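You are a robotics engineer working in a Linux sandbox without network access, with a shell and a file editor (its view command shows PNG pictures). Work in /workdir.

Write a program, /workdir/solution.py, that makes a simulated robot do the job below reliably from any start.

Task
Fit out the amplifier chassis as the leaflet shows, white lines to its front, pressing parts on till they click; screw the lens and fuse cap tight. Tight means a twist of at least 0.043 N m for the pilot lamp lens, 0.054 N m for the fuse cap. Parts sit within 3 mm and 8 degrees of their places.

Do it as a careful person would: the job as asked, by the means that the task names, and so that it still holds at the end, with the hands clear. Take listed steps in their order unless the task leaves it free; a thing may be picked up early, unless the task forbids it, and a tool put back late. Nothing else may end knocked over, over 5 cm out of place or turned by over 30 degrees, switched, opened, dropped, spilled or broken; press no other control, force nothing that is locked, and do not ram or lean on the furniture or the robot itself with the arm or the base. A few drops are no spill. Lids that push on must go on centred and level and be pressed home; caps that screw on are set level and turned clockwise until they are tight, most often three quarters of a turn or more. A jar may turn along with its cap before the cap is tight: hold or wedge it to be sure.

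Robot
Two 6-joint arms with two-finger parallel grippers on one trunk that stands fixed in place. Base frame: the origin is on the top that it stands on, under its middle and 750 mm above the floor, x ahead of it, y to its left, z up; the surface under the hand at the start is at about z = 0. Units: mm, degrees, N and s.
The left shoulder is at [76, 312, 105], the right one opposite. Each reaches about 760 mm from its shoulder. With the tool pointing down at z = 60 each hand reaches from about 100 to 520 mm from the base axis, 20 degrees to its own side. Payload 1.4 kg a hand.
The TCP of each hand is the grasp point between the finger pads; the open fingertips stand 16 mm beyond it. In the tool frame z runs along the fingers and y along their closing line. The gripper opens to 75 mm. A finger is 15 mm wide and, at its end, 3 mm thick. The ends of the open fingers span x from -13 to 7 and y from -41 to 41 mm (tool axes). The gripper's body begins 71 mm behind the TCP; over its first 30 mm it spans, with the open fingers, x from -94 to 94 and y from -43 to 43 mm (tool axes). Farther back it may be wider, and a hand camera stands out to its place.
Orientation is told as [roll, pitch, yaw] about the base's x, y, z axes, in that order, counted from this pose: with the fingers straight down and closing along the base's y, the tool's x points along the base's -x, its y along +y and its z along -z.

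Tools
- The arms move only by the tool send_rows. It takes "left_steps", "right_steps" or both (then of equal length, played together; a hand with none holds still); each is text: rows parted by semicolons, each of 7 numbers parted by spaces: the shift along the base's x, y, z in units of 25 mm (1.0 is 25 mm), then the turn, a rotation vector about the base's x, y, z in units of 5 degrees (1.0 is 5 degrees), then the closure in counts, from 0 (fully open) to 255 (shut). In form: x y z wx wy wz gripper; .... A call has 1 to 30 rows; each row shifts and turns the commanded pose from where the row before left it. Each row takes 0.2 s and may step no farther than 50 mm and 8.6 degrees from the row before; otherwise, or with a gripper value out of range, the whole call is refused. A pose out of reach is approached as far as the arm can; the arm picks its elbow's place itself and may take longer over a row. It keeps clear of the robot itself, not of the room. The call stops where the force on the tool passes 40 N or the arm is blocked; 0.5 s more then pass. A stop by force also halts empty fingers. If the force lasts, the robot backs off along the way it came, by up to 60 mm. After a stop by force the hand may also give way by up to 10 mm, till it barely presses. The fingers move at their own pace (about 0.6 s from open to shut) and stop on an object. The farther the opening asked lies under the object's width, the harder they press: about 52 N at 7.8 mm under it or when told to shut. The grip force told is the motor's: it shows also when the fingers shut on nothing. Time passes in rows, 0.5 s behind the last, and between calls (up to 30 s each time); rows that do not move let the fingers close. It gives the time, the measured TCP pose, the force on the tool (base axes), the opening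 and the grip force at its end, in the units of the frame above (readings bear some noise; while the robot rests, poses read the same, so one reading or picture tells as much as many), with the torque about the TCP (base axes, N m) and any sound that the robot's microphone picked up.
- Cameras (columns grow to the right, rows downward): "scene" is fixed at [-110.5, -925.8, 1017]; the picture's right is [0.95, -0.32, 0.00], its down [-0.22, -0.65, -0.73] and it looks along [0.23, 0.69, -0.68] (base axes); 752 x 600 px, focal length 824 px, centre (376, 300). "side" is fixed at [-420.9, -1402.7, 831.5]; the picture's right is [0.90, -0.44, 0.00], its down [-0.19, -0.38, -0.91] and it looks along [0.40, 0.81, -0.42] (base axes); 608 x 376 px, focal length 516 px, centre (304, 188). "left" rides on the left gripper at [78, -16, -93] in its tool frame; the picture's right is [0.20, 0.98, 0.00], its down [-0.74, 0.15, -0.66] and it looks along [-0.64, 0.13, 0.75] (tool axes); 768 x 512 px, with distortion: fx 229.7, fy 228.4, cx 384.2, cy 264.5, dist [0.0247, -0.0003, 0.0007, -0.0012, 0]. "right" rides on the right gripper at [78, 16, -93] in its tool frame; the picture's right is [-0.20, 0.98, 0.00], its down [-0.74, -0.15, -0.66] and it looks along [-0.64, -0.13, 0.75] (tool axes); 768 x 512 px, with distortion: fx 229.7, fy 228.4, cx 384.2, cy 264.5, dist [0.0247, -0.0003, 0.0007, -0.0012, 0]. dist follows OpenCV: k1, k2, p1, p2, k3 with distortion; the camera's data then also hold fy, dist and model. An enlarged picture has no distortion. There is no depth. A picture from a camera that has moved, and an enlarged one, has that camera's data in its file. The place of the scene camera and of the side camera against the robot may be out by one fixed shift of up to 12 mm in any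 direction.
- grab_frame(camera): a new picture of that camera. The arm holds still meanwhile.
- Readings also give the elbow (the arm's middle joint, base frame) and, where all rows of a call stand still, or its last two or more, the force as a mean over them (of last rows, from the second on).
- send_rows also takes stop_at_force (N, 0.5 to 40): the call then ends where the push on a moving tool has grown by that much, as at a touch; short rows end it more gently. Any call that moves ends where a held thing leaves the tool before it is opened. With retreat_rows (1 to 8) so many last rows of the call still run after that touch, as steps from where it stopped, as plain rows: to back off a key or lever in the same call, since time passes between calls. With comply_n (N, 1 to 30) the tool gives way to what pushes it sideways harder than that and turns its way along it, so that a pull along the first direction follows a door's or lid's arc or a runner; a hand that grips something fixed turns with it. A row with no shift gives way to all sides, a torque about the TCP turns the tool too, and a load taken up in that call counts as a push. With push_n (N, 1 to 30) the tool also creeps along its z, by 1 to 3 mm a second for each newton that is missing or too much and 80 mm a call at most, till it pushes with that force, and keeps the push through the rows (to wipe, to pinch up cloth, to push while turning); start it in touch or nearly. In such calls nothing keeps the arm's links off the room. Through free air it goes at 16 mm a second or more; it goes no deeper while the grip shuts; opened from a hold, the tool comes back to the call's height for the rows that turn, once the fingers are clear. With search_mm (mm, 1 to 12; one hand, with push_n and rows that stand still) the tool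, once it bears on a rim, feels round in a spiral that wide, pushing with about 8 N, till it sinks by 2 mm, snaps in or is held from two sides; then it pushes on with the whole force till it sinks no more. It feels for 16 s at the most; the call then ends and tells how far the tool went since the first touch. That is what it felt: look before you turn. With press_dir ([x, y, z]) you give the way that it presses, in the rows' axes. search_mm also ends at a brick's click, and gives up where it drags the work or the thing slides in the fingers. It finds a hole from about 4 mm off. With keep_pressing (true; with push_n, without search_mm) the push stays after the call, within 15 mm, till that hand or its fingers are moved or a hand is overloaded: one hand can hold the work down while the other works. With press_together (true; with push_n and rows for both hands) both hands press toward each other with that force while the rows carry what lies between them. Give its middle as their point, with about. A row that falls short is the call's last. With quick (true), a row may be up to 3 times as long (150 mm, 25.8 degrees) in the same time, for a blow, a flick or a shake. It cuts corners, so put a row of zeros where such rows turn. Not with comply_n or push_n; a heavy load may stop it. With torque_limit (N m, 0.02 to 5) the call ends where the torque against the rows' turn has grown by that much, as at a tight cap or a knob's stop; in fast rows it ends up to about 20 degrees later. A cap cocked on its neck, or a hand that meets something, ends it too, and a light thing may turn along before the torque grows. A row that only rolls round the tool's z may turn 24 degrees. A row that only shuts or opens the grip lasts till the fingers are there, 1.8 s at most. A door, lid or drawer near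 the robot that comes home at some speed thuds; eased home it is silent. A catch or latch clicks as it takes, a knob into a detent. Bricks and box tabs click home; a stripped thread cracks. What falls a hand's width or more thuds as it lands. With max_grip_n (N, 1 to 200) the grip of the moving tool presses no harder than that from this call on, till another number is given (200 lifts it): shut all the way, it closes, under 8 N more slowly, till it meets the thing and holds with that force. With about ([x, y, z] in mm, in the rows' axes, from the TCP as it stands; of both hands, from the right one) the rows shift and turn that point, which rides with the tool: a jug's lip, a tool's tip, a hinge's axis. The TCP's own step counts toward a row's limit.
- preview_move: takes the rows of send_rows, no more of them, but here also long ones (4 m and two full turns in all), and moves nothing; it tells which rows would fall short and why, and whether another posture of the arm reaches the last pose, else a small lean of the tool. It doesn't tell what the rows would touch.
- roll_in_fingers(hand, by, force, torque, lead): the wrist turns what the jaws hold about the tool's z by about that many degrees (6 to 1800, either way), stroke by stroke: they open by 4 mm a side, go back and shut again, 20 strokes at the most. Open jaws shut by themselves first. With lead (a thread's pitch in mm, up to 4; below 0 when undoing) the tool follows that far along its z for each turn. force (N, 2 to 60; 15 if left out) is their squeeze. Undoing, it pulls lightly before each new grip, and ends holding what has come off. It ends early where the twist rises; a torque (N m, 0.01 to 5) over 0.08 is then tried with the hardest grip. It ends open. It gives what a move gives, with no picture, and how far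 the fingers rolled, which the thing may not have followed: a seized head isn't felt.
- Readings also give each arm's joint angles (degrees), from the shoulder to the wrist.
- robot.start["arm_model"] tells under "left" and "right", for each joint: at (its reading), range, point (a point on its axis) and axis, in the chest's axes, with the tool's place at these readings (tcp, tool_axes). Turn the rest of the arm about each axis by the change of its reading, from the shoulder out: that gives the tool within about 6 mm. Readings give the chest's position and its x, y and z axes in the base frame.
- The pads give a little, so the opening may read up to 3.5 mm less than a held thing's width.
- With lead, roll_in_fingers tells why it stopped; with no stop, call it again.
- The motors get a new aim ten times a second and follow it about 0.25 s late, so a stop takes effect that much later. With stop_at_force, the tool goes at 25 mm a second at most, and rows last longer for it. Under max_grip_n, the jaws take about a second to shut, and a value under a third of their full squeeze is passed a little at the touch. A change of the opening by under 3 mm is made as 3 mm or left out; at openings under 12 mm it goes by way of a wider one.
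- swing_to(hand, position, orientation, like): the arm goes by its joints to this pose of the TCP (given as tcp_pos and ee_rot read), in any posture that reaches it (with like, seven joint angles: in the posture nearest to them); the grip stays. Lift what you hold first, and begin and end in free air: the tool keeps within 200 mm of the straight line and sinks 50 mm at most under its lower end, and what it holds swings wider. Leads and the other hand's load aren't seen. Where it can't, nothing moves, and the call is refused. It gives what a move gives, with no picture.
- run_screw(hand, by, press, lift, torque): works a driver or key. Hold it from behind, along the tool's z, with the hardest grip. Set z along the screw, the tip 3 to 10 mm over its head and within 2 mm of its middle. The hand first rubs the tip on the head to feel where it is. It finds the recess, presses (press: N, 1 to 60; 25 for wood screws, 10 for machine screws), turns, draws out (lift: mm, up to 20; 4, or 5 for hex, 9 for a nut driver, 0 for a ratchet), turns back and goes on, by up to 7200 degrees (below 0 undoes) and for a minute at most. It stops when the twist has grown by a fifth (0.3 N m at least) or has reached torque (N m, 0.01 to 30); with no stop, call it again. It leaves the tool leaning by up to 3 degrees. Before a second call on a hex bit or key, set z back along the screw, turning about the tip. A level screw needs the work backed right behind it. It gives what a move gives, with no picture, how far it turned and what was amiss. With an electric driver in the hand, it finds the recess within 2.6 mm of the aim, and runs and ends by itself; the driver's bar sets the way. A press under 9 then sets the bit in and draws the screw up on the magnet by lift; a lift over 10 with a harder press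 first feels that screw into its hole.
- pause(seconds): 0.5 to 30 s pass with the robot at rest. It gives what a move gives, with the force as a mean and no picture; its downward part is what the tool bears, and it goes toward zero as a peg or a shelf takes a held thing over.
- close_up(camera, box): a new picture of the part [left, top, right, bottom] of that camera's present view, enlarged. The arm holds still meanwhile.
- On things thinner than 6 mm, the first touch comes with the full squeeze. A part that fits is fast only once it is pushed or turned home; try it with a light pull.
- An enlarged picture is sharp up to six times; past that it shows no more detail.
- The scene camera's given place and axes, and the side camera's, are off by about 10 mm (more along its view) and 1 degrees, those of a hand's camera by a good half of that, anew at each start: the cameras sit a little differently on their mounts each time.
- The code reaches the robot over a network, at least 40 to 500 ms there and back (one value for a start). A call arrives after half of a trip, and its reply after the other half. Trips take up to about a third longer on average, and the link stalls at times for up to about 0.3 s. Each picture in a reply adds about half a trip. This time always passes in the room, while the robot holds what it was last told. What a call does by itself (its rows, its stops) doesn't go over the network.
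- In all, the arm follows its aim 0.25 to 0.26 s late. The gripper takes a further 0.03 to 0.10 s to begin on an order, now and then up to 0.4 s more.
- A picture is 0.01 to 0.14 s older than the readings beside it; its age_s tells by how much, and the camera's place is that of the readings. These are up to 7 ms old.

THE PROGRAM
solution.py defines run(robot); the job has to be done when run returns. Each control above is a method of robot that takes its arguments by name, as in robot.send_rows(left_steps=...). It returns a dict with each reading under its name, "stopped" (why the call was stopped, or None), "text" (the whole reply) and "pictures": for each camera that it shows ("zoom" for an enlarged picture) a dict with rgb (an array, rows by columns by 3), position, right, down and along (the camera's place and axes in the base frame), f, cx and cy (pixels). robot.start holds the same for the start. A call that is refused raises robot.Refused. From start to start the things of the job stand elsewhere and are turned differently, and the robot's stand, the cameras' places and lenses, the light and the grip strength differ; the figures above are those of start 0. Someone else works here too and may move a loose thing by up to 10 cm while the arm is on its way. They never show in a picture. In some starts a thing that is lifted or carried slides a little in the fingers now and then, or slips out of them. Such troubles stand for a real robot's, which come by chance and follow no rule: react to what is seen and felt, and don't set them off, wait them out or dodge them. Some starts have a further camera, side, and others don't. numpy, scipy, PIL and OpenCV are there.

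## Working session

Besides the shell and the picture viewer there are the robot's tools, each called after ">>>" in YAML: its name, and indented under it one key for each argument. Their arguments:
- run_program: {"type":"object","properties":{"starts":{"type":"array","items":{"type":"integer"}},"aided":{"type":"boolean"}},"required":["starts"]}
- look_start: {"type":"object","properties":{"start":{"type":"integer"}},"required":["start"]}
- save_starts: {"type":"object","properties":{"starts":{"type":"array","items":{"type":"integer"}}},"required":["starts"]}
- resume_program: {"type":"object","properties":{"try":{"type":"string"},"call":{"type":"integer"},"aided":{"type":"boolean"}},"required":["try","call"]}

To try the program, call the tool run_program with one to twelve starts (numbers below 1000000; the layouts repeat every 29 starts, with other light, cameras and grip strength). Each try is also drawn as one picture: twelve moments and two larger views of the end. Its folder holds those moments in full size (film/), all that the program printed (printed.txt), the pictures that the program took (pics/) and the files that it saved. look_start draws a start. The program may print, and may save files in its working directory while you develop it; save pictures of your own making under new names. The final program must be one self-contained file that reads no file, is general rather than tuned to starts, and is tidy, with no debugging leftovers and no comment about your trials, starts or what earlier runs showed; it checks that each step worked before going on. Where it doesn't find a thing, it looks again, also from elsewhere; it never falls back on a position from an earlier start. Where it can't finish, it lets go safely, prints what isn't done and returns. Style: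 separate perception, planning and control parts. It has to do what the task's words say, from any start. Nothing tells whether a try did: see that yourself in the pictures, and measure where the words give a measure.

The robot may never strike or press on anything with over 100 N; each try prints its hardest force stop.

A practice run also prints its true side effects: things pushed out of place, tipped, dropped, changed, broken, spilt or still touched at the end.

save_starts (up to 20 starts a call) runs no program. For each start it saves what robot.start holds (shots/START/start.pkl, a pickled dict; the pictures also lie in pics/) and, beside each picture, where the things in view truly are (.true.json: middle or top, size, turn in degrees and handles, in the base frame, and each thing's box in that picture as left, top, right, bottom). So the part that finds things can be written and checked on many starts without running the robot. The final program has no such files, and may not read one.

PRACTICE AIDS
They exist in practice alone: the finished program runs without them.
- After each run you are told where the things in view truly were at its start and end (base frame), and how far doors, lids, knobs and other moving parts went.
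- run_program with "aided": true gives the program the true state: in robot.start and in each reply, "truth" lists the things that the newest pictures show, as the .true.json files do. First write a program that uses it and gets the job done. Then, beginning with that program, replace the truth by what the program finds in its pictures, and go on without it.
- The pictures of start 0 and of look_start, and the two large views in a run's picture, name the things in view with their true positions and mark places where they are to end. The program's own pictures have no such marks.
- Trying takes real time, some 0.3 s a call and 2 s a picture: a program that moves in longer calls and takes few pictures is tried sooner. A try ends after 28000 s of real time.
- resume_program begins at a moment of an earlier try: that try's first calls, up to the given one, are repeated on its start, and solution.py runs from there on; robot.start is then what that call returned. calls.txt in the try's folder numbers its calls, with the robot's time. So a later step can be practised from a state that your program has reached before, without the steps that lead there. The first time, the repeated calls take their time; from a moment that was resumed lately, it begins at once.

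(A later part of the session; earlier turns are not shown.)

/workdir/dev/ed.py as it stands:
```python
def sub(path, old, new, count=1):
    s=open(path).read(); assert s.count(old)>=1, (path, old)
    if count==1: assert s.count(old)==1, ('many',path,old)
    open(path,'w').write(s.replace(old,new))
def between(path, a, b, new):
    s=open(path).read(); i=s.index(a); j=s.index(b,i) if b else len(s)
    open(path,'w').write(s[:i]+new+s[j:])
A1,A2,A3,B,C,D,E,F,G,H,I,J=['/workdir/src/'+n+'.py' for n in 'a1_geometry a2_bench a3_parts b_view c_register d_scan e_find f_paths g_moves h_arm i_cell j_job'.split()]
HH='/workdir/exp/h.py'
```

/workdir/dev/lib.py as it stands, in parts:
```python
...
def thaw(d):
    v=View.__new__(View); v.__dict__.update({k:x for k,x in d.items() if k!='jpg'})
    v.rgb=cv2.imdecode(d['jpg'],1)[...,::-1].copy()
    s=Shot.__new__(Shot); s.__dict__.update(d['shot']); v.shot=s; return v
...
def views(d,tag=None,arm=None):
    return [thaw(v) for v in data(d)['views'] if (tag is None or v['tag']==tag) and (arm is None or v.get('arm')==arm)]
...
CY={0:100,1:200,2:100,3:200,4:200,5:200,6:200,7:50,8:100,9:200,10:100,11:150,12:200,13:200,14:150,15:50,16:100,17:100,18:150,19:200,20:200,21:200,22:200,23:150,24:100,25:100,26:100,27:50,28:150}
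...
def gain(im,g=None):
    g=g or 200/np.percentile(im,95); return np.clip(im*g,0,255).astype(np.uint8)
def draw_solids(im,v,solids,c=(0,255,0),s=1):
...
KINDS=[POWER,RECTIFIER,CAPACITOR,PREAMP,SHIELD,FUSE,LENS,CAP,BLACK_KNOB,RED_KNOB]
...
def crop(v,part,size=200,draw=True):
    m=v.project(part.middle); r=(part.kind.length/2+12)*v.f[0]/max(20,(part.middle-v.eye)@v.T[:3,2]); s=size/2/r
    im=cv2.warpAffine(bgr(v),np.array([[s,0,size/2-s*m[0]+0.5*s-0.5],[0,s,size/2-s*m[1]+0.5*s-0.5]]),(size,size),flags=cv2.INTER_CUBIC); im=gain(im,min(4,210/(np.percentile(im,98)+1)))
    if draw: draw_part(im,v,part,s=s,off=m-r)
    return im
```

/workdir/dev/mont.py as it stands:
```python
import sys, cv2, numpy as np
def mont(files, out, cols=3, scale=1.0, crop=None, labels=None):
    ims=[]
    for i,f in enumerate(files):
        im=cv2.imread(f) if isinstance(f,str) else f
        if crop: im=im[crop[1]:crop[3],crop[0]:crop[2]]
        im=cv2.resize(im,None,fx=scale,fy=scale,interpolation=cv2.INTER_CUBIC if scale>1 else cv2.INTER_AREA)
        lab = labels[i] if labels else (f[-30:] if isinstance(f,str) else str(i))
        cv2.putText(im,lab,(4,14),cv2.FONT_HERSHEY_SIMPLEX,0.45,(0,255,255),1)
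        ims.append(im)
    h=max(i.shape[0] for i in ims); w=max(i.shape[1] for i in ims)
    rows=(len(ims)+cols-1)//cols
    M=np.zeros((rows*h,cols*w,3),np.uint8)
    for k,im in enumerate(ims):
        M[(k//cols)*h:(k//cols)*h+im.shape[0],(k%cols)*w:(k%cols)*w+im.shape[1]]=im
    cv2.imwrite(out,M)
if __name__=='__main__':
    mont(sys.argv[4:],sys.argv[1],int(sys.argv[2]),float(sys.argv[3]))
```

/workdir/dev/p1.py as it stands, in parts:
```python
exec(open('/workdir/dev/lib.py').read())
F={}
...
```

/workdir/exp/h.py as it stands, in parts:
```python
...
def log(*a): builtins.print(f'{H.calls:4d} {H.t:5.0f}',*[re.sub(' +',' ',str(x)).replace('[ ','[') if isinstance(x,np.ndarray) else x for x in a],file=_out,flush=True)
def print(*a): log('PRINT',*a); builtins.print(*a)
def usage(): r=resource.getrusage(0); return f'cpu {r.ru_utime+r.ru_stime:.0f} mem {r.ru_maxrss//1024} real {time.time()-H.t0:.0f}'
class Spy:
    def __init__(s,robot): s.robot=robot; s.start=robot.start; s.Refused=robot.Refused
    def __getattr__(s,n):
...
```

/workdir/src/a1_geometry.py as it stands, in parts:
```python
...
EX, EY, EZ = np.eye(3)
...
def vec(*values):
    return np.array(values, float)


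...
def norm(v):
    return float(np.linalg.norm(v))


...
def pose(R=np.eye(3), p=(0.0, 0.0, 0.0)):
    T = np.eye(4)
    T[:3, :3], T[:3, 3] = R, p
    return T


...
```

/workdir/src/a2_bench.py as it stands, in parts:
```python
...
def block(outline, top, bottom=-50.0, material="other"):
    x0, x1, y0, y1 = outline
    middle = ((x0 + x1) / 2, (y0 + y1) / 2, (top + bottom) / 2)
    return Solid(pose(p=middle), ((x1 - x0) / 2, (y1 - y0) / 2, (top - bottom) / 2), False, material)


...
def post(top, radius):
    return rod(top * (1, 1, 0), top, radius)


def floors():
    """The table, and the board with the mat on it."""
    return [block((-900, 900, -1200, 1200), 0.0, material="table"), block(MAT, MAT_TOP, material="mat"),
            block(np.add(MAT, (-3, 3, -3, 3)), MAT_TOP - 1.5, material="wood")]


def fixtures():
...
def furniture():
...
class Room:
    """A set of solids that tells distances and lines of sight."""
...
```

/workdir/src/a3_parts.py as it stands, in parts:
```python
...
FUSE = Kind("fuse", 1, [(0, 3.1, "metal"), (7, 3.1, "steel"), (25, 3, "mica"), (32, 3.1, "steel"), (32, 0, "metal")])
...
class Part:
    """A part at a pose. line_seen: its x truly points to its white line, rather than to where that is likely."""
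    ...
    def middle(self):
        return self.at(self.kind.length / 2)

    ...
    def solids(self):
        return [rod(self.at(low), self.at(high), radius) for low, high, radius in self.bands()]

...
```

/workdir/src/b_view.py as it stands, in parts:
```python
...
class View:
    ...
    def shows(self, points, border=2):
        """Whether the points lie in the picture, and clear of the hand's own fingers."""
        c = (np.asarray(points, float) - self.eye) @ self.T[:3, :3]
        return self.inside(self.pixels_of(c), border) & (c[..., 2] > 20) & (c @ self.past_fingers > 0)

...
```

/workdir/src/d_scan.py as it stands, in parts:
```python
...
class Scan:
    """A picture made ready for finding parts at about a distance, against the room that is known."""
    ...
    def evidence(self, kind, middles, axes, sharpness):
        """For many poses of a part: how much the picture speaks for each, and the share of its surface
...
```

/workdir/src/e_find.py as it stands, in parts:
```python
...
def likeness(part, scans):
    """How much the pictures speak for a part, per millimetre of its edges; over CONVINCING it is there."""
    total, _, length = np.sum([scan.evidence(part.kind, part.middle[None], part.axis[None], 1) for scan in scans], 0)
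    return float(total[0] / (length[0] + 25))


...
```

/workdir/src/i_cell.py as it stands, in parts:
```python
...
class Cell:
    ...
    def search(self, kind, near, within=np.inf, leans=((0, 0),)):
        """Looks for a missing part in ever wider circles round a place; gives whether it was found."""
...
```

```bash
cd /workdir
cat > dev/rv.py <<'EOF'
exec(open('/workdir/dev/lib.py').read())
KN={k.name:k for k in KINDS}
def rundir(r,s): return f'/workdir/runs/{r:03d}_start{s}'
@functools.lru_cache(maxsize=2)
def load(r,s):
    f=open(rundir(r,s)+'/views.pkl','rb'); V={}
    while True:
        try: d=pickle.load(f)
        except (EOFError,pickle.UnpicklingError): break
        if d['tag']=='result': V[d['n']]['result']=Part(KN[d['kind']],d['T'])
        else: d['start']=s; V[d['n']]=d
    return V
def parts_of(d):
    P=[]
    for n,T,l,f in d['parts']:
        p=Part(KN[n],T); p.line_seen,p.fitted=l,f; P.append(p)
    return P
def scan_from(d,without='same'):
    v=thaw(d); P=parts_of(d); w=d['without'] if without=='same' else without
    fy=300*(1 if d['arm']=='left' else -1)-CY[d['start']%29]
    room=Room(floors()+fixtures()+furniture()+[block((-251,-147,fy-118,fy+118),35),post(vec(-199,fy,130),58)]+[so for i,p in enumerate(P) if i!=w and not (callable(w) and w(p)) for so in p.solids()])
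    return Scan(v,room,norm(v.eye-d['target']))
def truths(d): return [dict(t,p=vec(*t['centre'])-(259.3,CY[d['start']%29],0)) for t in d['truth'] if 'centre' in t]
def label(im,s,c=(0,255,255)): cv2.putText(im,str(s),(2,12),0,0.42,c); return im
def sheet(ims,cols,path):
    h,w=ims[0].shape[:2]; ims=[cv2.resize(i,(w,h)) for i in ims]; ims+= [np.zeros_like(ims[0])]*(-len(ims)%cols)
    cv2.imwrite(path,np.vstack([np.hstack(ims[i:i+cols]) for i in range(0,len(ims),cols)]))
R27=[147,148,149,152,153,155,156,157,159,163,164,165]
EOF
cat > dev/u1.py <<'EOF'
exec(open('/workdir/dev/rv.py').read())
ims=[]
true=Part(FUSE,pose(p=(-42.2,247.1,9)))
for s in [147,148,152,153,165,159]:
    V=load(27,s); n=0
    for k,d in V.items():
        v=thaw(d)
        if d['arm']=='left' and v.shows(true.middle[None],30)[0] and k<19 and n<5:
            sc=scan_from(d,lambda p:p.kind is FUSE); e=sc.evidence(FUSE,true.middle[None],EZ[None],1)
            if e[1][0]>0.1:
                ims.append(label(crop(v,true,200,False),f'{s}#{k} {likeness(true,[sc]):.2f} e{e[0][0]:.0f} L{e[2][0]:.0f}')); n+=1
    ims+=[np.zeros((200,200,3),np.uint8)]*(5-n)
sheet(ims,5,'v/a.png')
EOF
python dev/u1.py
```

```text
(no output)
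```

View /workdir/v/a.png

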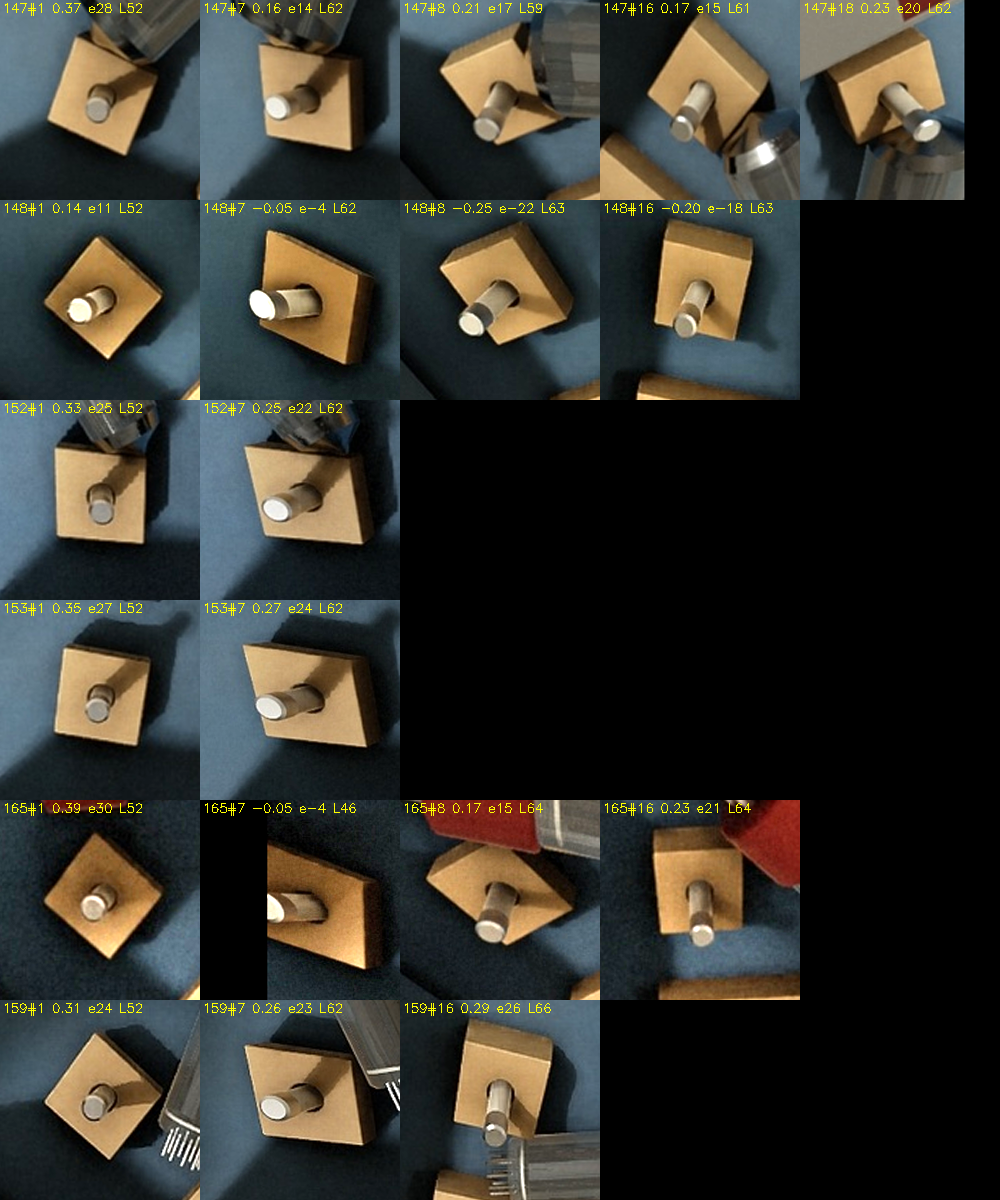

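```bash
cd /workdir; for s in 153 157 163 164; do echo == $s; awk '/SEAT fuse holder fuse cpu/{p=1} /no way|SEAT pilot/{if(p)exit} p' runs/027_start$s/log.txt | cut -c1-170 | head -60; done
```

```text
== 153
 534   940 SEAT fuse holder fuse cpu 93 mem 310 real 2043
 534   940  TAKE left SEAT c6.7 [-42. 246.8 24.8] t0 lean0 h36 gap6 tool0>0 to [-59. -160. 61.] t0
 537   947   again #72 cam0.5 True moved 0.3 like 0.48 fuse [-41.9 247. 24.6] t0.0 | err [ 0.4 0. -0.4] t0
 541   953   grip moved [0.1 0.2 -0.1] foot[-41.9 247. 8.6] t0.0 F[0.6 -0.4 -0.1] Mz-0.02 gap5.0 g54 aim[-0.3 0. 0.2]
 542   955   taken True foot[-42.5 246.8 31. ] t0.2 F[-0.2 -0.1 -0.7] Mz-0.02 gap5.0 g54 aim[0.7 -0.2 2.6]
 545   961   inhand #73 cam0.2  by [0.3 0.5 0.1] like 0.27 fuse [ -58.7 -158.5 105.7] t0.6 | err [-0.4 -0.5 -0.3] t1
 548   966     glide 1 foot[-60. -160.9 78. ] t0.6 F[0.4 -1. 5.5] Mz0.01 gap5.0 g54 aim[0.7 0.7 -6. ]
 549   972     glide 26 foot[-59.6 -160.9 78. ] t0.8 F[-0.2 -0.4 6.1] Mz-0.01 gap5.0 g54 aim[0.3 0.6 -7. ]
 550   978     glide 26 foot[-59.9 -161.3 77.9] t0.9 F[0.9 -0.1 5.8] Mz-0.02 gap5.0 g54 aim[0.6 1. -6.9]
 551   984     glide 26 foot[-60.1 -162.6 77.9] t1.4 F[0.2 0.5 5.3] Mz-0.02 gap5.0 g54 aim[0.9 1.8 -7. ]
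 552   990     glide 26 foot[-59. -164.2 78.1] t1.3 F[-0.1 -1.2 4.4] Mz-0.01 gap5.0 g54 aim[0. 3.5 -7.1]
 553   996     glide 26 foot[-59.8 -163.2 78. ] t1.2 F[0.3 0.2 4. ] Mz-0.01 gap5.0 g54 aim[0.9 2.6 -7. ]
 554  1002     glide 26 foot[-59.4 -162.7 78.2] t1.1 F[0. -0.5 5.6] Mz0.00 gap5.0 g54 aim[-0. 2. -7.2]
 554  1002   slip_past False
 555  1005     glide 1 foot[-60.2 -160.6 83. ] t0.8 F[-1.1 -0.1 -0.9] Mz-0.02 gap5.0 g54 aim[0.4 0.4 3.2]
 555  1005   is_stuck False
 559  1007   inhand #74 cam0.2  by [0.6 0.4 0.1] like 0.21 fuse [ -57.9 -158.8 101.6] t0.3 | err [ 0.4 0.2 -0.4] t1
 564  1014     glide 1 foot[-59. -161.2 78.6] t0.8 F[0.9 -0.1 2.3] Mz0.02 gap5.0 g54 aim[0.2 0.9 -6.6]
 565  1020     glide 26 foot[-59.7 -162. 78.5] t0.7 F[0. -1.2 3.8] Mz0.02 gap5.0 g54 aim[0.9 1.7 -6.9]
 566  1026     glide 26 foot[-57.7 -162.3 78.4] t1.1 F[0.9 -1.6 3.5] Mz-0.03 gap5.0 g54 aim[-1.3 1.7 -6.9]
 567  1032     glide 26 foot[-57.6 -164.3 78.8] t1.5 F[1.3 -1.3 4.1] Mz-0.02 gap5.0 g54 aim[-0.7 3.6 -7.2]
 568  1038     glide 26 foot[-58.8 -163.1 78.6] t1.3 F[0.4 -1.3 3.8] Mz-0.02 gap5.0 g54 aim[-0. 2.3 -7. ]
 569  1045     glide 26 foot[-58.3 -163.1 78.6] t1.3 F[1.5 -0.1 2.5] Mz0.03 gap5.0 g54 aim[0.1 2.6 -7. ]
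 570  1051     glide 26 foot[-59.8 -161.2 78.4] t0.9 F[1.3 -1.6 3.6] Mz0.01 gap5.0 g54 aim[1.2 0.8 -6.8]
 570  1051   slip_past False
 571  1053     glide 1 foot[-60.2 -159.5 88.6] t0.5 F[-0.9 1.4 -0.5] Mz-0.01 gap5.0 g54 aim[1.1 -0.8 -2.2]
 571  1053   is_stuck False
 572  1054 PRINT fuse: the fuse does not go onto the fuse holder
 573  1055    get_clear left [0.9 -0.2 10.5]
 575  1055   inhand #75 cam0.4  by [-0.9 -0.7 -0.4] like 0.33 fuse [ -60.5 -160.2 114.7] t0.6 | err [-0.2 -0.2 -0.3] t1
 578  1060   inhand #76 cam0.5  by [0.1 0.4 0.1] like 0.28 fuse [-108.8 -229.1 41.2] t0.2 | err [ 0.5 -1.1 -0.8] t0
 579  1063     glide 1 foot[-109.9 -230.2 9.9] t0.3 F[-0.1 2.6 -0.5] Mz0.00 gap5.0 g54 aim[0.1 0.5 -0.9]
 580  1064     glide 1 foot[-110.2 -231.3 8.4] t0.2 F[-0.3 1. 2.5] Mz0.01 gap5.0 g54 aim[0.2 1.4 -3.4]
 581  1065     glide 1 foot[-110.2 -231.1 8.7] t0.2 F[0.2 0.1 -0.5] Mz0.02 gap5.0 g54 aim[0.2 1.2 -0.6]
 581  1065   touch_down None
 583  1067   release foot[-110.2 -231.1 8.7] t0.2 F[0.2 0.1 -0.5] Mz0.02 gap5.0 g54 aim[0.2 1.2 -0.6] moved [-0.3 1. -2.3]
 585  1070    get_clear right [-0.4 -0.1 0.8]
 585  1070  TAKE right SEAT c6.4 [-110.2 -231.1 24.7] t0 lean0 h38 gap6 tool0>0 to [-59. -160. 61.] t0
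 590  1086   again #77 cam0.4 True moved 1.1 like 0.48 fuse [-110.9 -230.3 25. ] t180.0 | err [ 0.4 0.7 -0. ] t0
 590  1086   taken False 
== 157
 541   812 SEAT fuse holder fuse cpu 98 mem 325 real 1945
 541   812  TAKE left SEAT c6.2 [-41.9 247. 24.8] t0 lean0 h36 gap6 tool0>0 to [-59. -160. 61.] t0
 544   818   again #73 cam0.5 True moved 0.1 like 0.39 fuse [-41.8 247.1 24.8] t0.0 | err [ 0.5 0.1 -0.2] t0
 548   822   grip moved [-0.2 -0.4 -0.2] foot[-41.8 247.1 8.8] t0.0 F[0.5 -0.6 0. ] Mz-0.01 gap4.9 g51 aim[-0.7 0.6 -0.4]
 549   824   taken True foot[-41.7 246.5 32.3] t0.3 F[-0.4 0.1 -0.8] Mz-0.04 gap4.9 g51 aim[-0.3 -0. 1.5]
 553   833   inhand #74 cam0.4  by [0.7 1. -0.8] like 0.16 fuse [ -57.2 -160.1 103.2] t0.6 | err [ 0.1 -1.1 -0.8] t1
 555   835     glide 1 foot[-60.1 -161.1 72.5] t0.2 F[1.1 -1.5 1. ] Mz-0.01 gap4.9 g51 aim[1. 1.1 -0.4]
 555   835   slip_past True
 556   836     glide 1 foot[-59.3 -160.7 61.7] t0.2 F[-0.4 0.1 0.4] Mz0.00 gap4.9 g51 aim[0.2 0.8 -0.7]
 557   838     glide 1 foot[-59.3 -160.1 57.7] t0.2 F[0.5 0.1 0.3] Mz-0.04 gap4.9 g51 aim[0.1 0.2 -0.7]
 558   838     glide 1 foot[-59.3 -160.1 57.7] t0.2 F[0. -0.1 0.8] Mz0.02 gap4.9 g51 aim[0.2 0.2 -0.3]
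 558   838   touch_down None
 559   839   release foot[-59.3 -160.1 57.7] t0.2 F[0. -0.1 0.8] Mz0.02 gap4.9 g51 aim[0.2 0.2 -0.3] moved [-0.1 -0.1 -0.2]
 562   841   onseat #75 cam0.3 False like 0.23 fuse [ -59. -160. 77.] t0.0 | err [0.3 0. 2. ] t0
 565   845   onseat #76 cam0.5 False like -0.08 fuse [ -59. -160. 77.] t0.0 | err [0.3 0. 2. ] t0
 568   847   onseat #77 cam0.6 False like 0.16 fuse [ -59. -160. 77.] t0.0 | err [0.3 0. 2. ] t0
 571   852   onseat #78 cam1.0 False like 0.17 fuse [ -59. -160. 77.] t0.0 | err [0.3 0. 2. ] t0
 571   852  SEARCH fuse [-59. -160. 77.]
 574   854  searched True ['fuse [ 14.7 -203.7 12.3] t90.0']
== 163
 491   834 SEAT fuse holder fuse cpu 86 mem 312 real 1942
 491   834  TAKE left SEAT c6.4 [-41.9 247.1 24.6] t0 lean0 h36 gap6 tool0>0 to [-59. -160. 61.] t0
 494   842   again #67 cam0.6 False moved 0.0 like 0.42 fuse [-41.9 247.1 24.6] t0.0 | err [ 0.4 0.1 -0.4] t0
 494   842  SEARCH fuse [-41.9 247.1 24.6]
 497   845  searched True ['fuse [-41.5 246.4 24.8] t180.0 | err [ 0.8 -0.6 -0.2] t0']
 497   845   taken False 
== 164
 611  1056 SEAT fuse holder fuse cpu 106 mem 325 real 2216
 611  1056  TAKE left SEAT c6.2 [-41.9 247.1 24.9] t0 lean0 h36 gap6 tool0>0 to [-59. -160. 61.] t0
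 614  1063   again #81 cam0.6 True moved 0.5 like 0.39 fuse [-41.7 247.2 24.5] t0.0 | err [ 0.6 0.2 -0.5] t0
 618  1068   grip moved [-1.7 -2. -1. ] foot[-41.7 247.2 8.5] t0.0 F[1.4 0.4 0.3] Mz-0.02 gap5.0 g55 aim[1. 1. 1.7]
 619  1070   taken True foot[-42.8 244.4 30.4] t0.6 F[0.8 0.3 -0.9] Mz-0.02 gap5.0 g55 aim[0.9 1.4 3.1]
 623  1079   inhand #82 cam0.2  by [-0.2 0.4 0.2] like 0.12 fuse [ -58.5 -157.5 103.4] t0.2 | err [-0.2 -0.5 -0.6] t1
 628  1086     glide 1 foot[-58.6 -160.8 73.1] t0.2 F[-0.4 0.3 0.3] Mz0.06 gap5.0 g55 aim[-0.4 0.7 -1.1]
 628  1086   slip_past True
 629  1087     glide 1 foot[-59. -161.5 62.1] t0.4 F[1.4 -0.3 0.5] Mz-0.02 gap5.0 g55 aim[0.1 1.3 -1.1]
 630  1088     glide 1 foot[-58.6 -161.4 61.4] t0.4 F[-0.1 -0.4 4.9] Mz-0.02 gap5.0 g55 aim[-0.4 1.2 -4.4]
 631  1089     glide 1 foot[-58.3 -160.3 61.6] t0.4 F[-0.6 0. -0.5] Mz-0.01 gap5.0 g55 aim[-0.8 0.1 -0.5]
 631  1089   touch_down None
 632  1090   release foot[-58.3 -160.3 61.6] t0.4 F[-0.6 0. -0.5] Mz-0.01 gap5.0 g55 aim[-0.8 0.1 -0.5] moved [-0.6 -0.7 -0.2]
 635  1092   onseat #83 cam0.4 True like 0.18 fuse [ -59. -160. 77.] t0.0 | err [0.3 0. 2. ] t0
```

```bash
cd /workdir; cat > dev/st1.py <<'EOF'
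import sys,glob,re,collections
R=collections.defaultdict(list); P=collections.defaultdict(list)
for f in sorted(sum([glob.glob(f'/workdir/runs/{r}_start*/log.txt') for r in sys.argv[1:]],[])):
    kind=None; n=0; last=None
    for l in open(f):
        m=re.search(r' SEAT (.*) cpu',l)
        if m and 'TAKE' not in l: kind=next(k for k in('shield','power tube','rectifier','capacitor','fuse cap','lens','knob','preamp tube','fuse') if m.group(1).endswith(k))
        if 'glide 26' in l: n+=1
        if 'slip_past' in l: R[kind].append(str(n)+('' if 'True' in l else 'F')); n=0
        m=re.search(r'press (\d+) .*?(CLICK)?\s*$',l)
        if m:
            if m.group(2): P[kind].append(m.group(1))
            elif m.group(1)=='47': P[kind].append('none')
for k in R: print(k,'rings',dict(collections.Counter(R[k])),'click',dict(collections.Counter(P[k])))
EOF
python dev/st1.py 024 027; grep -h "PRINT\|  > " runs/027_start*/log.txt | grep -v "no way\|heard: snap" | sed 's/^ *[0-9]* *[0-9]* *//' | cut -c1-150 | sort | uniq -c | sort -rn | head -40
```

```text
power tube rings {'1': 8, '0': 15, '2': 3, '3': 1, '4': 1} click {'35': 1, '20': 17, '28': 9, '12': 1}
preamp tube rings {'0': 23, '2': 4, '1': 9, '3': 3, '4': 3, '6F': 2, '5': 1} click {'20': 32, '28': 10}
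shield rings {'0': 60, '2': 4, '1': 20} click {'20': 21, '28': 17, '35': 4}
fuse rings {'0': 4, '1': 2, '6F': 2} click {}
lens rings {'1': 2} click {}
fuse cap rings {'4': 2, '6F': 1} click {}
knob rings {'1': 6, '0': 6, '6F': 1, '2': 1} click {'20': 5, '28': 4}
rectifier rings {'1': 3, '2': 1, '0': 8, '6F': 1} click {'20': 7, '35': 1, '28': 4}
capacitor rings {'1': 5, '0': 3, '2': 2, '3': 2} click {'28': 8, '20': 3, '41': 1}
     11 PRINT Stopped: the fuse could not be fitted.
     10 PRINT shield: the fingers met something on their way to the shield
      4 PRINT preamp tube: the preamp tube has slid in the fingers
      4 PRINT capacitor: the capacitor's white line is not to be seen
      3 > stopped in row 3 (left hand): the torque grew by the amount asked; the commanded pose is now the measured one
      2 PRINT shield: the right arm is held up
      1 PRINT shield: the shield has left the fingers
      1 PRINT preamp tube: no place is found for the preamp tube
      1 PRINT fuse: the fuse does not go onto the fuse holder
      1 PRINT capacitor: the capacitor has slid in the fingers
      1 PRINT capacitor: the capacitor has left the fingers
      1 PRINT LEFT [] cpu 150 mem 325 real 4539
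      1 PRINT LEFT ['fuse holder', 'pilot lamp', 'fuse holder', 'shaft 1', 'shaft 2', 'shaft 3', 'shaft 4', 'shaft 5'] cpu 314 mem 326 real 2683
      1 PRINT LEFT ['fuse holder', 'pilot lamp', 'fuse holder', 'shaft 1', 'shaft 2', 'shaft 3', 'shaft 4', 'shaft 5'] cpu 287 mem 322 real 3497
      1 PRINT LEFT ['fuse holder', 'pilot lamp', 'fuse holder', 'shaft 1', 'shaft 2', 'shaft 3', 'shaft 4', 'shaft 5'] cpu 286 mem 326 real 2884
      1 PRINT LEFT ['fuse holder', 'pilot lamp', 'fuse holder', 'shaft 1', 'shaft 2', 'shaft 3', 'shaft 4', 'shaft 5'] cpu 283 mem 312 real 2338
      1 PRINT LEFT ['fuse holder', 'pilot lamp', 'fuse holder', 'shaft 1', 'shaft 2', 'shaft 3', 'shaft 4', 'shaft 5'] cpu 257 mem 325 real 2463
      1 PRINT LEFT ['fuse holder', 'pilot lamp', 'fuse holder', 'shaft 1', 'shaft 2', 'shaft 3', 'shaft 4', 'shaft 5'] cpu 253 mem 310 real 2846
      1 PRINT LEFT ['fuse holder', 'pilot lamp', 'fuse holder', 'shaft 1', 'shaft 2', 'shaft 3', 'shaft 4', 'shaft 5'] cpu 240 mem 312 real 2393
      1 PRINT LEFT ['fuse holder', 'pilot lamp', 'fuse holder', 'shaft 1', 'shaft 2', 'shaft 3', 'shaft 4', 'shaft 5'] cpu 229 mem 311 real 2628
      1 PRINT LEFT ['fuse holder', 'pilot lamp', 'fuse holder', 'shaft 1', 'shaft 2', 'shaft 3', 'shaft 4', 'shaft 5'] cpu 225 mem 326 real 2993
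      1 PRINT LEFT ['fuse holder', 'pilot lamp', 'fuse holder', 'shaft 1', 'shaft 2', 'shaft 3', 'shaft 4', 'shaft 5'] cpu 212 mem 321 real 2522
      1 PRINT LEFT ['fuse holder', 'pilot lamp', 'fuse holder', 'shaft 1', 'shaft 2', 'shaft 3', 'shaft 4', 'shaft 5'] cpu 199 mem 309 real 2153
      1 > stopped in row 8 (left hand): the torque grew by the amount asked; the commanded pose is now the measured one
      1 > stopped in row 5 (left hand): the held thing left the tool; the commanded pose is now the measured one
      1 > stopped in row 4 (left hand): the force on the tool passed its limit at 41 N (the readings are from after the stop); the commanded pose is now the m
      1 > stopped in row 3 (left hand): the force on the tool passed its limit at 41 N (the readings are from after the stop); the commanded pose is now the m
      1 > stopped in row 3 (left hand): the force on the tool passed its limit at 40 N (the readings are from after the stop); the commanded pose is now the m
      1 > stopped in row 28 (right hand): the held thing left the tool; the commanded pose is now the measured one
      1 > stopped in row 2 (left hand): the force on the tool passed its limit at 45 N (the readings are from after the stop); the commanded pose is now the m
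      1 > stopped in row 2 (left hand): the force on the tool passed its limit at 42 N (the readings are from after the stop); the commanded pose is now the m
      1 > stopped in row 2 (left hand): the force on the tool passed its limit at 41 N (the readings are from after the stop); the commanded pose is now the m
      1 > stopped in row 2 (left hand): the force on the tool passed its limit at 40 N (the readings are from after the stop); the commanded pose is now the m
```

```bash
cd /workdir; awk '/SEAT preamp tube 1 shield/{p=1} /SEAT fuse holder/{exit} p' runs/027_start159/log.txt | grep -v "glide 1\|settle" | cut -c1-175 | head -120
```

```text
 555   822 SEAT preamp tube 1 shield cpu 98 mem 322 real 2115
 555   822  TAKE right park c18.1 [80.6 -335.4 40.3] t0 lean0 h51 gap26 tool0>0 to [-80. -260. 9.] t0
 557   829    travel off 10.0/2.1 3s [20.8 11.9 97.7 68.2 1.8 20.1] [20.8 12.3 97.8 65.9 0.7 20.1]
 559   829   again #73 cam0.7 True moved 0.8 like 0.51 shield [ 80.6 -334.7 40.2] t0.0 | err [ 1.9 0.3 -0.8] t0
 561   832     close_in False 1 [13.7 2.1 -14.1] tcp[65.9 -332.6 73.8] F[-2.7 -1. 5.7] Mz0.05 gap37.8 g0 aim[12. -3.1 -6.3]
 561   832 PRINT shield: the fingers met something on their way to the shield
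 562   834    get_clear left [-0.6 0.6 0.1]
 563   836    get_clear right [8.8 2.1 25.3]
 563   836  TAKE right park c18.8 [80.6 -334.7 40.2] t0 lean0 h44 gap26 tool0>0 to [-80. -260. 9.] t0
 564   840    travel off 13.9/2.3 4s [20.9 11.6 98. 68. -0.5 34. ] [19.2 11.4 99. 65.6 0.7 33.6]
 566   840   again #74 cam0.7 True moved 2.5 like 0.50 shield [ 80.7 -337.1 39.7] t0.0 | err [ 2. -2.1 -1.3] t0
 568   843     close_in False 1 [17.5 -9.8 -9.8] tcp[60.3 -341.8 62. ] F[-9.6 0.3 6. ] Mz0.16 gap37.8 g0 aim[17.6 4.7 -2. ]
 568   843 PRINT shield: the fingers met something on their way to the shield
 569   844    get_clear left [-0. 0.2 0.1]
 570   847    get_clear right [13.1 -4.8 36. ]
 570   847  TAKE right park c19.8 [80.7 -337.1 39.7] t0 lean0 h58 gap26 tool0>0 to [-80. -260. 9.] t0
 571   852    travel off 18.9/8.0 5s [20.1 14. 93.5 70.3 -5.1 -20.6] [26.4 12.4 97.7 65.8 0.7 -19.3]
 573   852   again #75 cam0.8 True moved 1.5 like 0.60 shield [ 80.5 -335.7 40.2] t0.0 | err [ 1.8 -0.7 -0.8] t0
 575   855     close_in False 1 [6.7 -5.6 -22.5] tcp[79. -345.1 89.2] F[-3.9 -5.7 15.4] Mz-0.06 gap38.1 g0 aim[0.7 5.6 -15.1]
 575   855 PRINT shield: the fingers met something on their way to the shield
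 576   856    get_clear left [-0. 0.1 0.2]
 577   859    get_clear right [0.4 1.7 2.7]
 577   859  TAKE right park c19.2 [80.5 -335.7 40.2] t0 lean0 h58 gap26 tool0>0 to [-80. -260. 9.] t0
 578   865 PRINT shield: the right arm is held up
 579   866    get_clear left [-0. 0. 0.1]
 580   868    get_clear right [0.1 -0. 0. ]
 580   868  TAKE right park c18.7 [80.5 -335.7 40.2] t0 lean0 h51 gap26 tool0>0 to [-80. -260. 9.] t0
 581   872    travel off 15.8/7.5 4s [18. 11.2 99.4 65.3 -6.5 35.1] [19. 11. 99.2 65.5 0.8 33.7]
 583   872   again #76 cam0.6 True moved 1.6 like 0.41 shield [ 80.7 -337.2 39.7] t0.0 | err [ 1. -3.2 -1.3] t0
 586   876     close_in False 2 [7.1 -4.1 1.3] tcp[71.7 -339.1 57.8] F[-9.7 1.6 7.5] Mz0.29 gap38.1 g0 aim[7.9 1.8 1.3]
 586   876 PRINT shield: the fingers met something on their way to the shield
 587   878    get_clear left [-0. 0. 0.1]
 588   880    get_clear right [13.1 -10.6 45.3]
 588   880  TAKE right park c19.5 [80.7 -337.2 39.7] t0 lean0 h44 gap26 tool0>0 to [-80. -260. 9.] t0
 589   884    travel off 6.8/2.1 3s [18.3 10. 99.2 64.8 1.4 34.2] [18.8 10.8 99.5 65.3 0.8 33.4]
 591   884   again #77 cam0.3 True moved 1.1 like 0.60 shield [ 80.9 -336.2 39.4] t0.0 | err [ 1.2 -1.2 -1.6] t0
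 594   888     close_in False 2 [-0.7 3.9 3.5] tcp[81.6 -332.4 48.5] F[-4.8 4.6 2.2] Mz0.15 gap38.1 g1 aim[-1.8 -3.9 3.4]
 594   888 PRINT shield: the fingers met something on their way to the shield
 595   889    get_clear left [-0. 0.1 -0. ]
 596   892    get_clear right [10.7 -8.4 55.4]
 596   892  TAKE right park c19.8 [80.9 -336.2 39.4] t0 lean0 h44 gap26 tool0>0 to [-80. -260. 9.] t0
 597   895 PRINT shield: the right arm is held up
 598   897    get_clear left [-0.4 0.5 -0. ]
 599   898    get_clear right [-0.1 0.6 0. ]
 599   898  TAKE right park c19.8 [80.9 -336.2 39.4] t0 lean0 h58 gap26 tool0>0 to [-80. -260. 9.] t0
 602   902   again #78 cam0.4 True moved 3.3 like 0.63 shield [ 81.1 -333. 40.3] t0.0 | err [ 0.4 -0. -0.7] t0
 605   906     close_in False 2 [0.7 -0.1 -4.4] tcp[79.6 -332.3 71.2] F[1.4 0.1 2.2] Mz-0.01 gap38.1 g0 aim[0.5 -0.3 -4.5]
 605   906 PRINT shield: the fingers met something on their way to the shield
 606   907    get_clear left [0.1 -0.1 0. ]
 607   909    get_clear right [-0.5 -0.1 26.3]
 607   909  TAKE right park c20.8 [81.1 -333. 40.3] t0 lean0 h58 gap26 tool0>0 to [-35. -260. 9.] t0
 610   915   again #79 cam0.2 True moved 0.3 like 0.73 shield [ 81. -333.1 40.5] t0.0 | err [ 0.3 -0.1 -0.5] t0
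 614   920   grip moved [1.4 -0.9 0.1] foot[81. -333.1 9. ] t0.0 F[0.1 0.1 1.9] Mz0.00 gap24.0 g57 aim[-0.7 0.7 -1.2]
 615   921   taken True foot[81.8 -335.7 27.4] t0.8 F[0.4 0.3 -0.4] Mz0.00 gap24.0 g58 aim[-0.2 1.2 6.5]
 618   926   inhand #80 cam0.5  by [-1.4 -1. 0.2] like 0.47 shield [ -35.8 -262.4 57.6] t1.5 | err [ 0.5 -0.4 1.6] t1
 621   930   touch_down None
 623   932   release foot[-34.9 -259. 9.9] t0.3 F[0.7 -0.4 -0.6] Mz-0.03 gap24.0 g57 aim[0. -1.4 -0.5] moved [-0.1 0.4 0.1]
 624   933  TAKE left SEAT c6.6 [-35. -258.9 41.4] t0 lean12 h37 gap26 tool12>12 to [-3. 165. 59.5] t0
 628   944   again #81 cam0.9 True moved 2.0 like 0.81 shield [ -33.5 -259.8 40.3] t0.0 | err [ 1.8 -0.8 -0.7] t0
 632   949   grip moved [-0.4 -0.3 -1.3] foot[-33.5 -259.8 8.8] t0.0 F[-0.3 -0.9 1.1] Mz0.01 gap24.0 g58 aim[0.4 1. 1.2]
 633   950   taken True foot[-34.7 -261.1 28.6] t0.2 F[-0.1 1.8 -0.6] Mz0.01 gap24.0 g57 aim[0.6 0.2 5.3]
 636   958   inhand #82 cam0.9  by [0.7 -0.6 0.6] like 0.76 shield [ -1. 162.2 156.9] t0.4 | err [ 1.3 -0.8 -0.1] t0
 640   963   slip_past True
 642   972     glide 26 foot[-2.3 165.3 61.5] t0.5 F[-0.3 -0.6 -0.1] Mz-0.04 gap24.0 g57 aim[-0.8 0. -1.7]
 642   972   slip_past True
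 643   973   press 12 foot[-4.1 165.7 59.6] t0.5 F[-0.5 -0.2 9.1] Mz0.01 gap24.0 g57 aim[-15.1 -1.4 -11.9] 
 644   974    > heard: snap
 644   974   press 20 foot[-5.1 165.9 56.4] t0.9 F[0.6 -0.4 16.7] Mz0.04 gap24.0 g57 aim[-25.6 -2.6 -18.9] CLICK
 646   977   release foot[-2.6 165.3 59.3] t0.2 F[-1.3 -0.7 -0.8] Mz0.01 gap24.0 g57 aim[-0.5 -0.2 0.1] moved [-0.1 -0.2 -0. ]
 649   979   onseat #83 cam0.8 True like 0.88 shield [ -3. 165. 91.] t0.0 | err [1.3 0. 0. ] t0
 649   979 SEAT preamp tube 2 shield cpu 129 mem 322 real 2730
 649   979  TAKE right park c40.3 [-26.5 -426.4 21.2] t90 lean90 h34 gap26 tool0>0 to [55. -363.5 22.1] t90
 653   990   again #84 unplaced cam0.0 True moved 1.6 like 1.18 shield [ -27.7 -425.6 21.9] t90.0 | err [0.6 0.4 0.9] t90
 657   994   grip moved [-0.4 0.2 -0.4] foot[0.6 -439.4 21.9] t90.0 F[1.4 0.1 1. ] Mz0.02 gap24.8 g56 aim[0.1 -0.3 0.1]
 658   996   taken True foot[4.2 -439. 45.9] t89.8 F[-0.2 0.5 0.1] Mz0.01 gap24.8 g57 aim[1.2 -0.5 1.3]
 661  1001   inhand #85 cam0.1  by [2. -2. 0.5] like 1.55 shield [ 56.9 -397.9 38.1] t89.4 | err [1.2 0.1 1.1] t90
 664  1005   touch_down None
 666  1007   release foot[55.7 -361.7 23. ] t90.0 F[0.5 0.7 -0.4] Mz0.02 gap24.8 g58 aim[-1.1 -1.9 -0.8] moved [0.2 -0.4 -0.3]
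 667  1009  TAKE right park c21.9 [55.9 -393.2 22.9] t90 lean50 h32 gap26 tool40>50 to [-35. -260. 9.] t0
 670  1017   again #86 cam0.1 True moved 0.9 like 1.56 shield [ 56.5 -392.6 22.7] t90.0 | err [ 1.8 -0.6 1.7] t90
 674  1022   grip moved [-0.4 0.6 0.5] foot[56. -361.1 22.7] t90.0 F[-0.5 -0.5 -0.4] Mz-0.01 gap25.1 g57 aim[-0.2 -0.4 0. ]
 675  1023   taken True foot[59.5 -359.9 44.6] t90.1 F[-0.1 0.2 -0.6] Mz0.01 gap25.1 g57 aim[1.5 -1.2 3.7]
 678  1030   inhand #87 unplaced cam0.0 SLID by [0.6 -0.5 -1.6] like 0.55 shield [ -32.5 -260.8 55.9] t7.9 | err [-1.2 0.2 0.9] t1
 681  1034   touch_down None
 683  1036   release foot[-36.1 -258.9 11. ] t0.7 F[-0.1 -0.9 1.1] Mz-0.02 gap25.1 g57 aim[0.9 -0.9 -0.8] moved [-0.5 -0.3 -1. ]
 684  1038  TAKE left SEAT c5.8 [-36.1 -259.2 42.5] t1 lean12 h44 gap26 tool11>12 to [-3. 113. 59.5] t0
 688  1049   again #88 cam0.4 True moved 6.9 like 0.77 shield [ -31.6 -264.1 40.6] t0.0 | err [ 0.7 -1.1 -0.4] t0
 692  1054   grip moved [0.3 -0.2 -0. ] foot[-31.6 -264.1 9.1] t0.0 F[0.4 -0.8 0.5] Mz-0.01 gap24.8 g57 aim[-0.6 0.4 -0.5]
 693  1056   taken True foot[-31.1 -263.6 30.7] t0.2 F[-0.3 0.6 -0.2] Mz0.05 gap24.8 g57 aim[-0.1 -0.2 3.5]
 696  1063   inhand #89 cam0.5  by [-0.1 -1.4 -0.1] like 0.70 shield [ -2. 109.7 155.7] t0.6 | err [ 1.3 0.7 -0.3] t0
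 699  1066   slip_past True
 700  1070   slip_past True
 701  1071   press 12 foot[-4.6 115.2 59.4] t0.6 F[0.9 -0.4 9.6] Mz0.01 gap24.8 g57 aim[-15. 2.9 -12.1] 
 702  1072   press 20 foot[-5.9 114.6 57.7] t1.2 F[0.6 1.5 17.3] Mz-0.03 gap24.8 g57 aim[-25.7 6.5 -21.1] 
 703  1073    > heard: snap
 703  1073   press 28 foot[-9.2 115.3 53.5] t2.1 F[1.2 0.9 23.5] Mz-0.03 gap24.8 g57 aim[-35.3 9.2 -26.1] CLICK
 705  1076   release foot[-3.7 113.3 58.9] t0.4 F[-1.2 1.6 -3.2] Mz-0.02 gap24.8 g57 aim[0.5 0. 0.6] moved [0.2 0.1 0. ]
 708  1078   onseat #90 cam0.6 True like 0.78 shield [ -3. 113. 91.] t0.0 | err [1.3 0. 0. ] t0
 708  1078 SEAT preamp tube 3 shield cpu 139 mem 322 real 2937
 708  1078  TAKE right park c40.2 [-77.5 -324.3 21.7] t90 lean105 h31 gap26 tool15>15 to [55. -363.5 22.1] t90
 712  1087   again #91 cam0.4 True moved 1.8 like 1.30 shield [ -79.3 -324.3 21.3] t90.0 | err [-0. -0.3 0.3] t90
 715  1090     close_in True 2 [0.4 -0.9 1.3] tcp[-80. -325. 31.] F[0.4 0.5 -0.1] Mz0.02 gap38.1 g0 aim[0.9 0.5 1.2]
 716  1092   grip moved [-0.2 0.2 -0.1] foot[-50.2 -336.2 21.3] t90.0 F[-0.2 0.6 -0.2] Mz0.00 gap25.1 g57 aim[1.1 0.3 1.2]
 717  1094   taken True foot[-47.4 -337.8 45. ] t89.9 F[0.2 -0.2 -0.4] Mz-0.02 gap25.1 g57 aim[1.8 0.8 1.7]
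 720  1098   inhand #92 cam0.3  by [1.9 -0.7 0.7] like 1.29 shield [ 55.7 -394. 37.6] t90.1 | err [ 1. -0. 0.6] t90
 724  1103   touch_down None
 726  1105   release foot[56.2 -363.8 21.9] t89.7 F[0.2 -1.5 0. ] Mz-0.01 gap25.1 g57 aim[-1.6 0.2 -1.1] moved [-1.6 0. 0.1]
 727  1107  TAKE right park c21.8 [56.5 -395.3 22. ] t90 lean50 h32 gap26 tool40>50 to [-95. -245. 9.] t0
 731  1115   again #93 cam0.1 True moved 1.0 like 1.57 shield [ 55.8 -394.5 21.8] t90.0 | err [ 1.1 -0.5 0.8] t90
 734  1119     close_in True 2 [-1.5 1.3 -1.4] tcp[57.2 -397.3 31. ] F[0.1 -0.4 0.9] Mz0.00 gap38.1 g0 aim[-1.4 2. -0.1]
 735  1120   grip moved [-0.4 0.5 0.4] foot[55.3 -363. 21.8] t90.0 F[-0.1 -0.6 0.6] Mz0.00 gap25.1 g57 aim[-1. 1.6 -0.6]
 736  1122   taken True foot[60.6 -363.6 45.2] t90.2 F[-0.2 0.2 0.1] Mz0.03 gap25.1 g57 aim[0.3 0.7 2.1]
 740  1130   inhand #94 unplaced cam0.0 SLID by [1.3 -2.1 0.1] like 0.55 shield [ -91.1 -246.9 57.1] t12.3 | err [ 0.2 -1.9 1.1] t1
 743  1134   touch_down None
 745  1136   release foot[-98.3 -244.7 12. ] t1.2 F[-0.8 0. -0.8] Mz0.02 gap25.1 g57 aim[2.6 -0.1 -0.7] moved [0.4 0.1 -0.4]
 746  1138  TAKE left SEAT c5.3 [-97.8 -245. 43.5] t1 lean0 h37 gap26 tool1>0 to [-3. 61. 59.5] t0
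 750  1150   again #95 cam0.5 True moved 6.6 like 1.15 shield [ -92.6 -247.8 40.5] t0.0 | err [ 1.7 0.2 -0.5] t0
 754  1155   grip moved [-0.2 0.7 -0.5] foot[-92.6 -247.8 9. ] t0.0 F[-0.1 1.4 -0.7] Mz0.04 gap24.0 g57 aim[0.4 0.6 0.1]
 755  1156   taken True foot[-92.3 -247.8 28.9] t0.8 F[-0.7 0.3 -0.1] Mz-0.03 gap24.0 g57 aim[-0.2 0.2 5.1]
 758  1163   inhand #96 cam0.3  by [1. -0.3 -0.7] like 0.78 shield [ -2. 59.3 156.1] t0.6 | err [ 0.3 1.3 -0.9] t1
```

```bash
cd /workdir; ls runs/027_start159 | head -40; ls runs/027_start159/film | head -20; grep -n "^55[5-9]\|^56[0-4]" runs/027_start159/calls.txt | cut -c1-200 | head; cat > dev/u2.py <<'EOF'
exec(open('/workdir/dev/rv.py').read())
V=load(27,159); ims=[]
for k in (73,75,79,15):
    v=thaw(V[k]); im=gain(bgr(v)); draw_solids(im,v,furniture()); ims.append(label(im,k))
sheet(ims,2,'v/a.png')
print([(t['name'],t['p'].round().tolist(),t.get('size')) for t in truths(V[73])])
EOF
python dev/u2.py
```

```text
calls.txt
ck_104.pkl
ck_127.pkl
ck_179.pkl
ck_248.pkl
ck_384.pkl
ck_480.pkl
ck_555.pkl
ck_649.pkl
ck_708.pkl
ck_771.pkl
ck_82.pkl
film
film.png
log.txt
pics
printed.txt
solution.py
views.pkl
00_0s.png
01_35s.png
02_91s.png
03_162s.png
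04_231s.png
05_319s.png
06_451s.png
07_620s.png
08_814s.png
09_1009s.png
10_1179s.png
11_1365s.png
555:555 822.1 s close_up
556:556 826.1 s send_rows
557:557 829.3 s send_rows
558:558 829.4 s grab_frame
559:559 829.7 s close_up
560:560 830.9 s send_rows
561:561 832.3 s send_rows
562:562 833.9 s send_rows
563:563 836.2 s send_rows
564:564 839.7 s send_rows
[('mains fuse', [-42.0, 247.0, 25.0], [6.0, 6.0, 32.0]), ('power tube', [50.0, 78.0, 99.0], [32.0, 32.0, 77.0]), ('power tube', [51.0, 140.0, 99.0], [32.0, 32.0, 77.0]), ('rectifier tube', [50.0, 16.0, 104.0], [32.0, 32.0, 87.0]), ('filter capacitor', [-6.0, -4.0, 95.0], [32.0, 32.0, 68.0]), ('preamp tube', [-4.0, 61.0, 88.0], [20.0, 20.0, 56.0]), ('preamp tube', [-3.0, 165.0, 88.0], [20.0, 20.0, 56.0]), ('preamp tube', [-4.0, 113.0, 88.0], [20.0, 20.0, 56.0]), ('tube shield', [79.0, -335.0, 41.0], [26.0, 25.0, 63.0]), ('tube shield', [-28.0, -426.0, 21.0], [26.0, 25.0, 63.0]), ('tube shield', [-79.0, -324.0, 21.0], [26.0, 25.0, 63.0]), ('fuse cap', [-116.0, -133.0, 22.0], [21.0, 21.0, 25.0]), ('pilot lamp lens', [79.0, -284.0, 17.0], [19.0, 18.0, 15.0]), ('amplifier knob', [36.0, -241.0, 18.0], [24.0, 23.0, 18.0]), ('amplifier knob', [16.0, -295.0, 18.0], [24.0, 23.0, 18.0]), ('amplifier knob', [16.0, -343.0, 18.0], [24.0, 23.0, 18.0])]
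```

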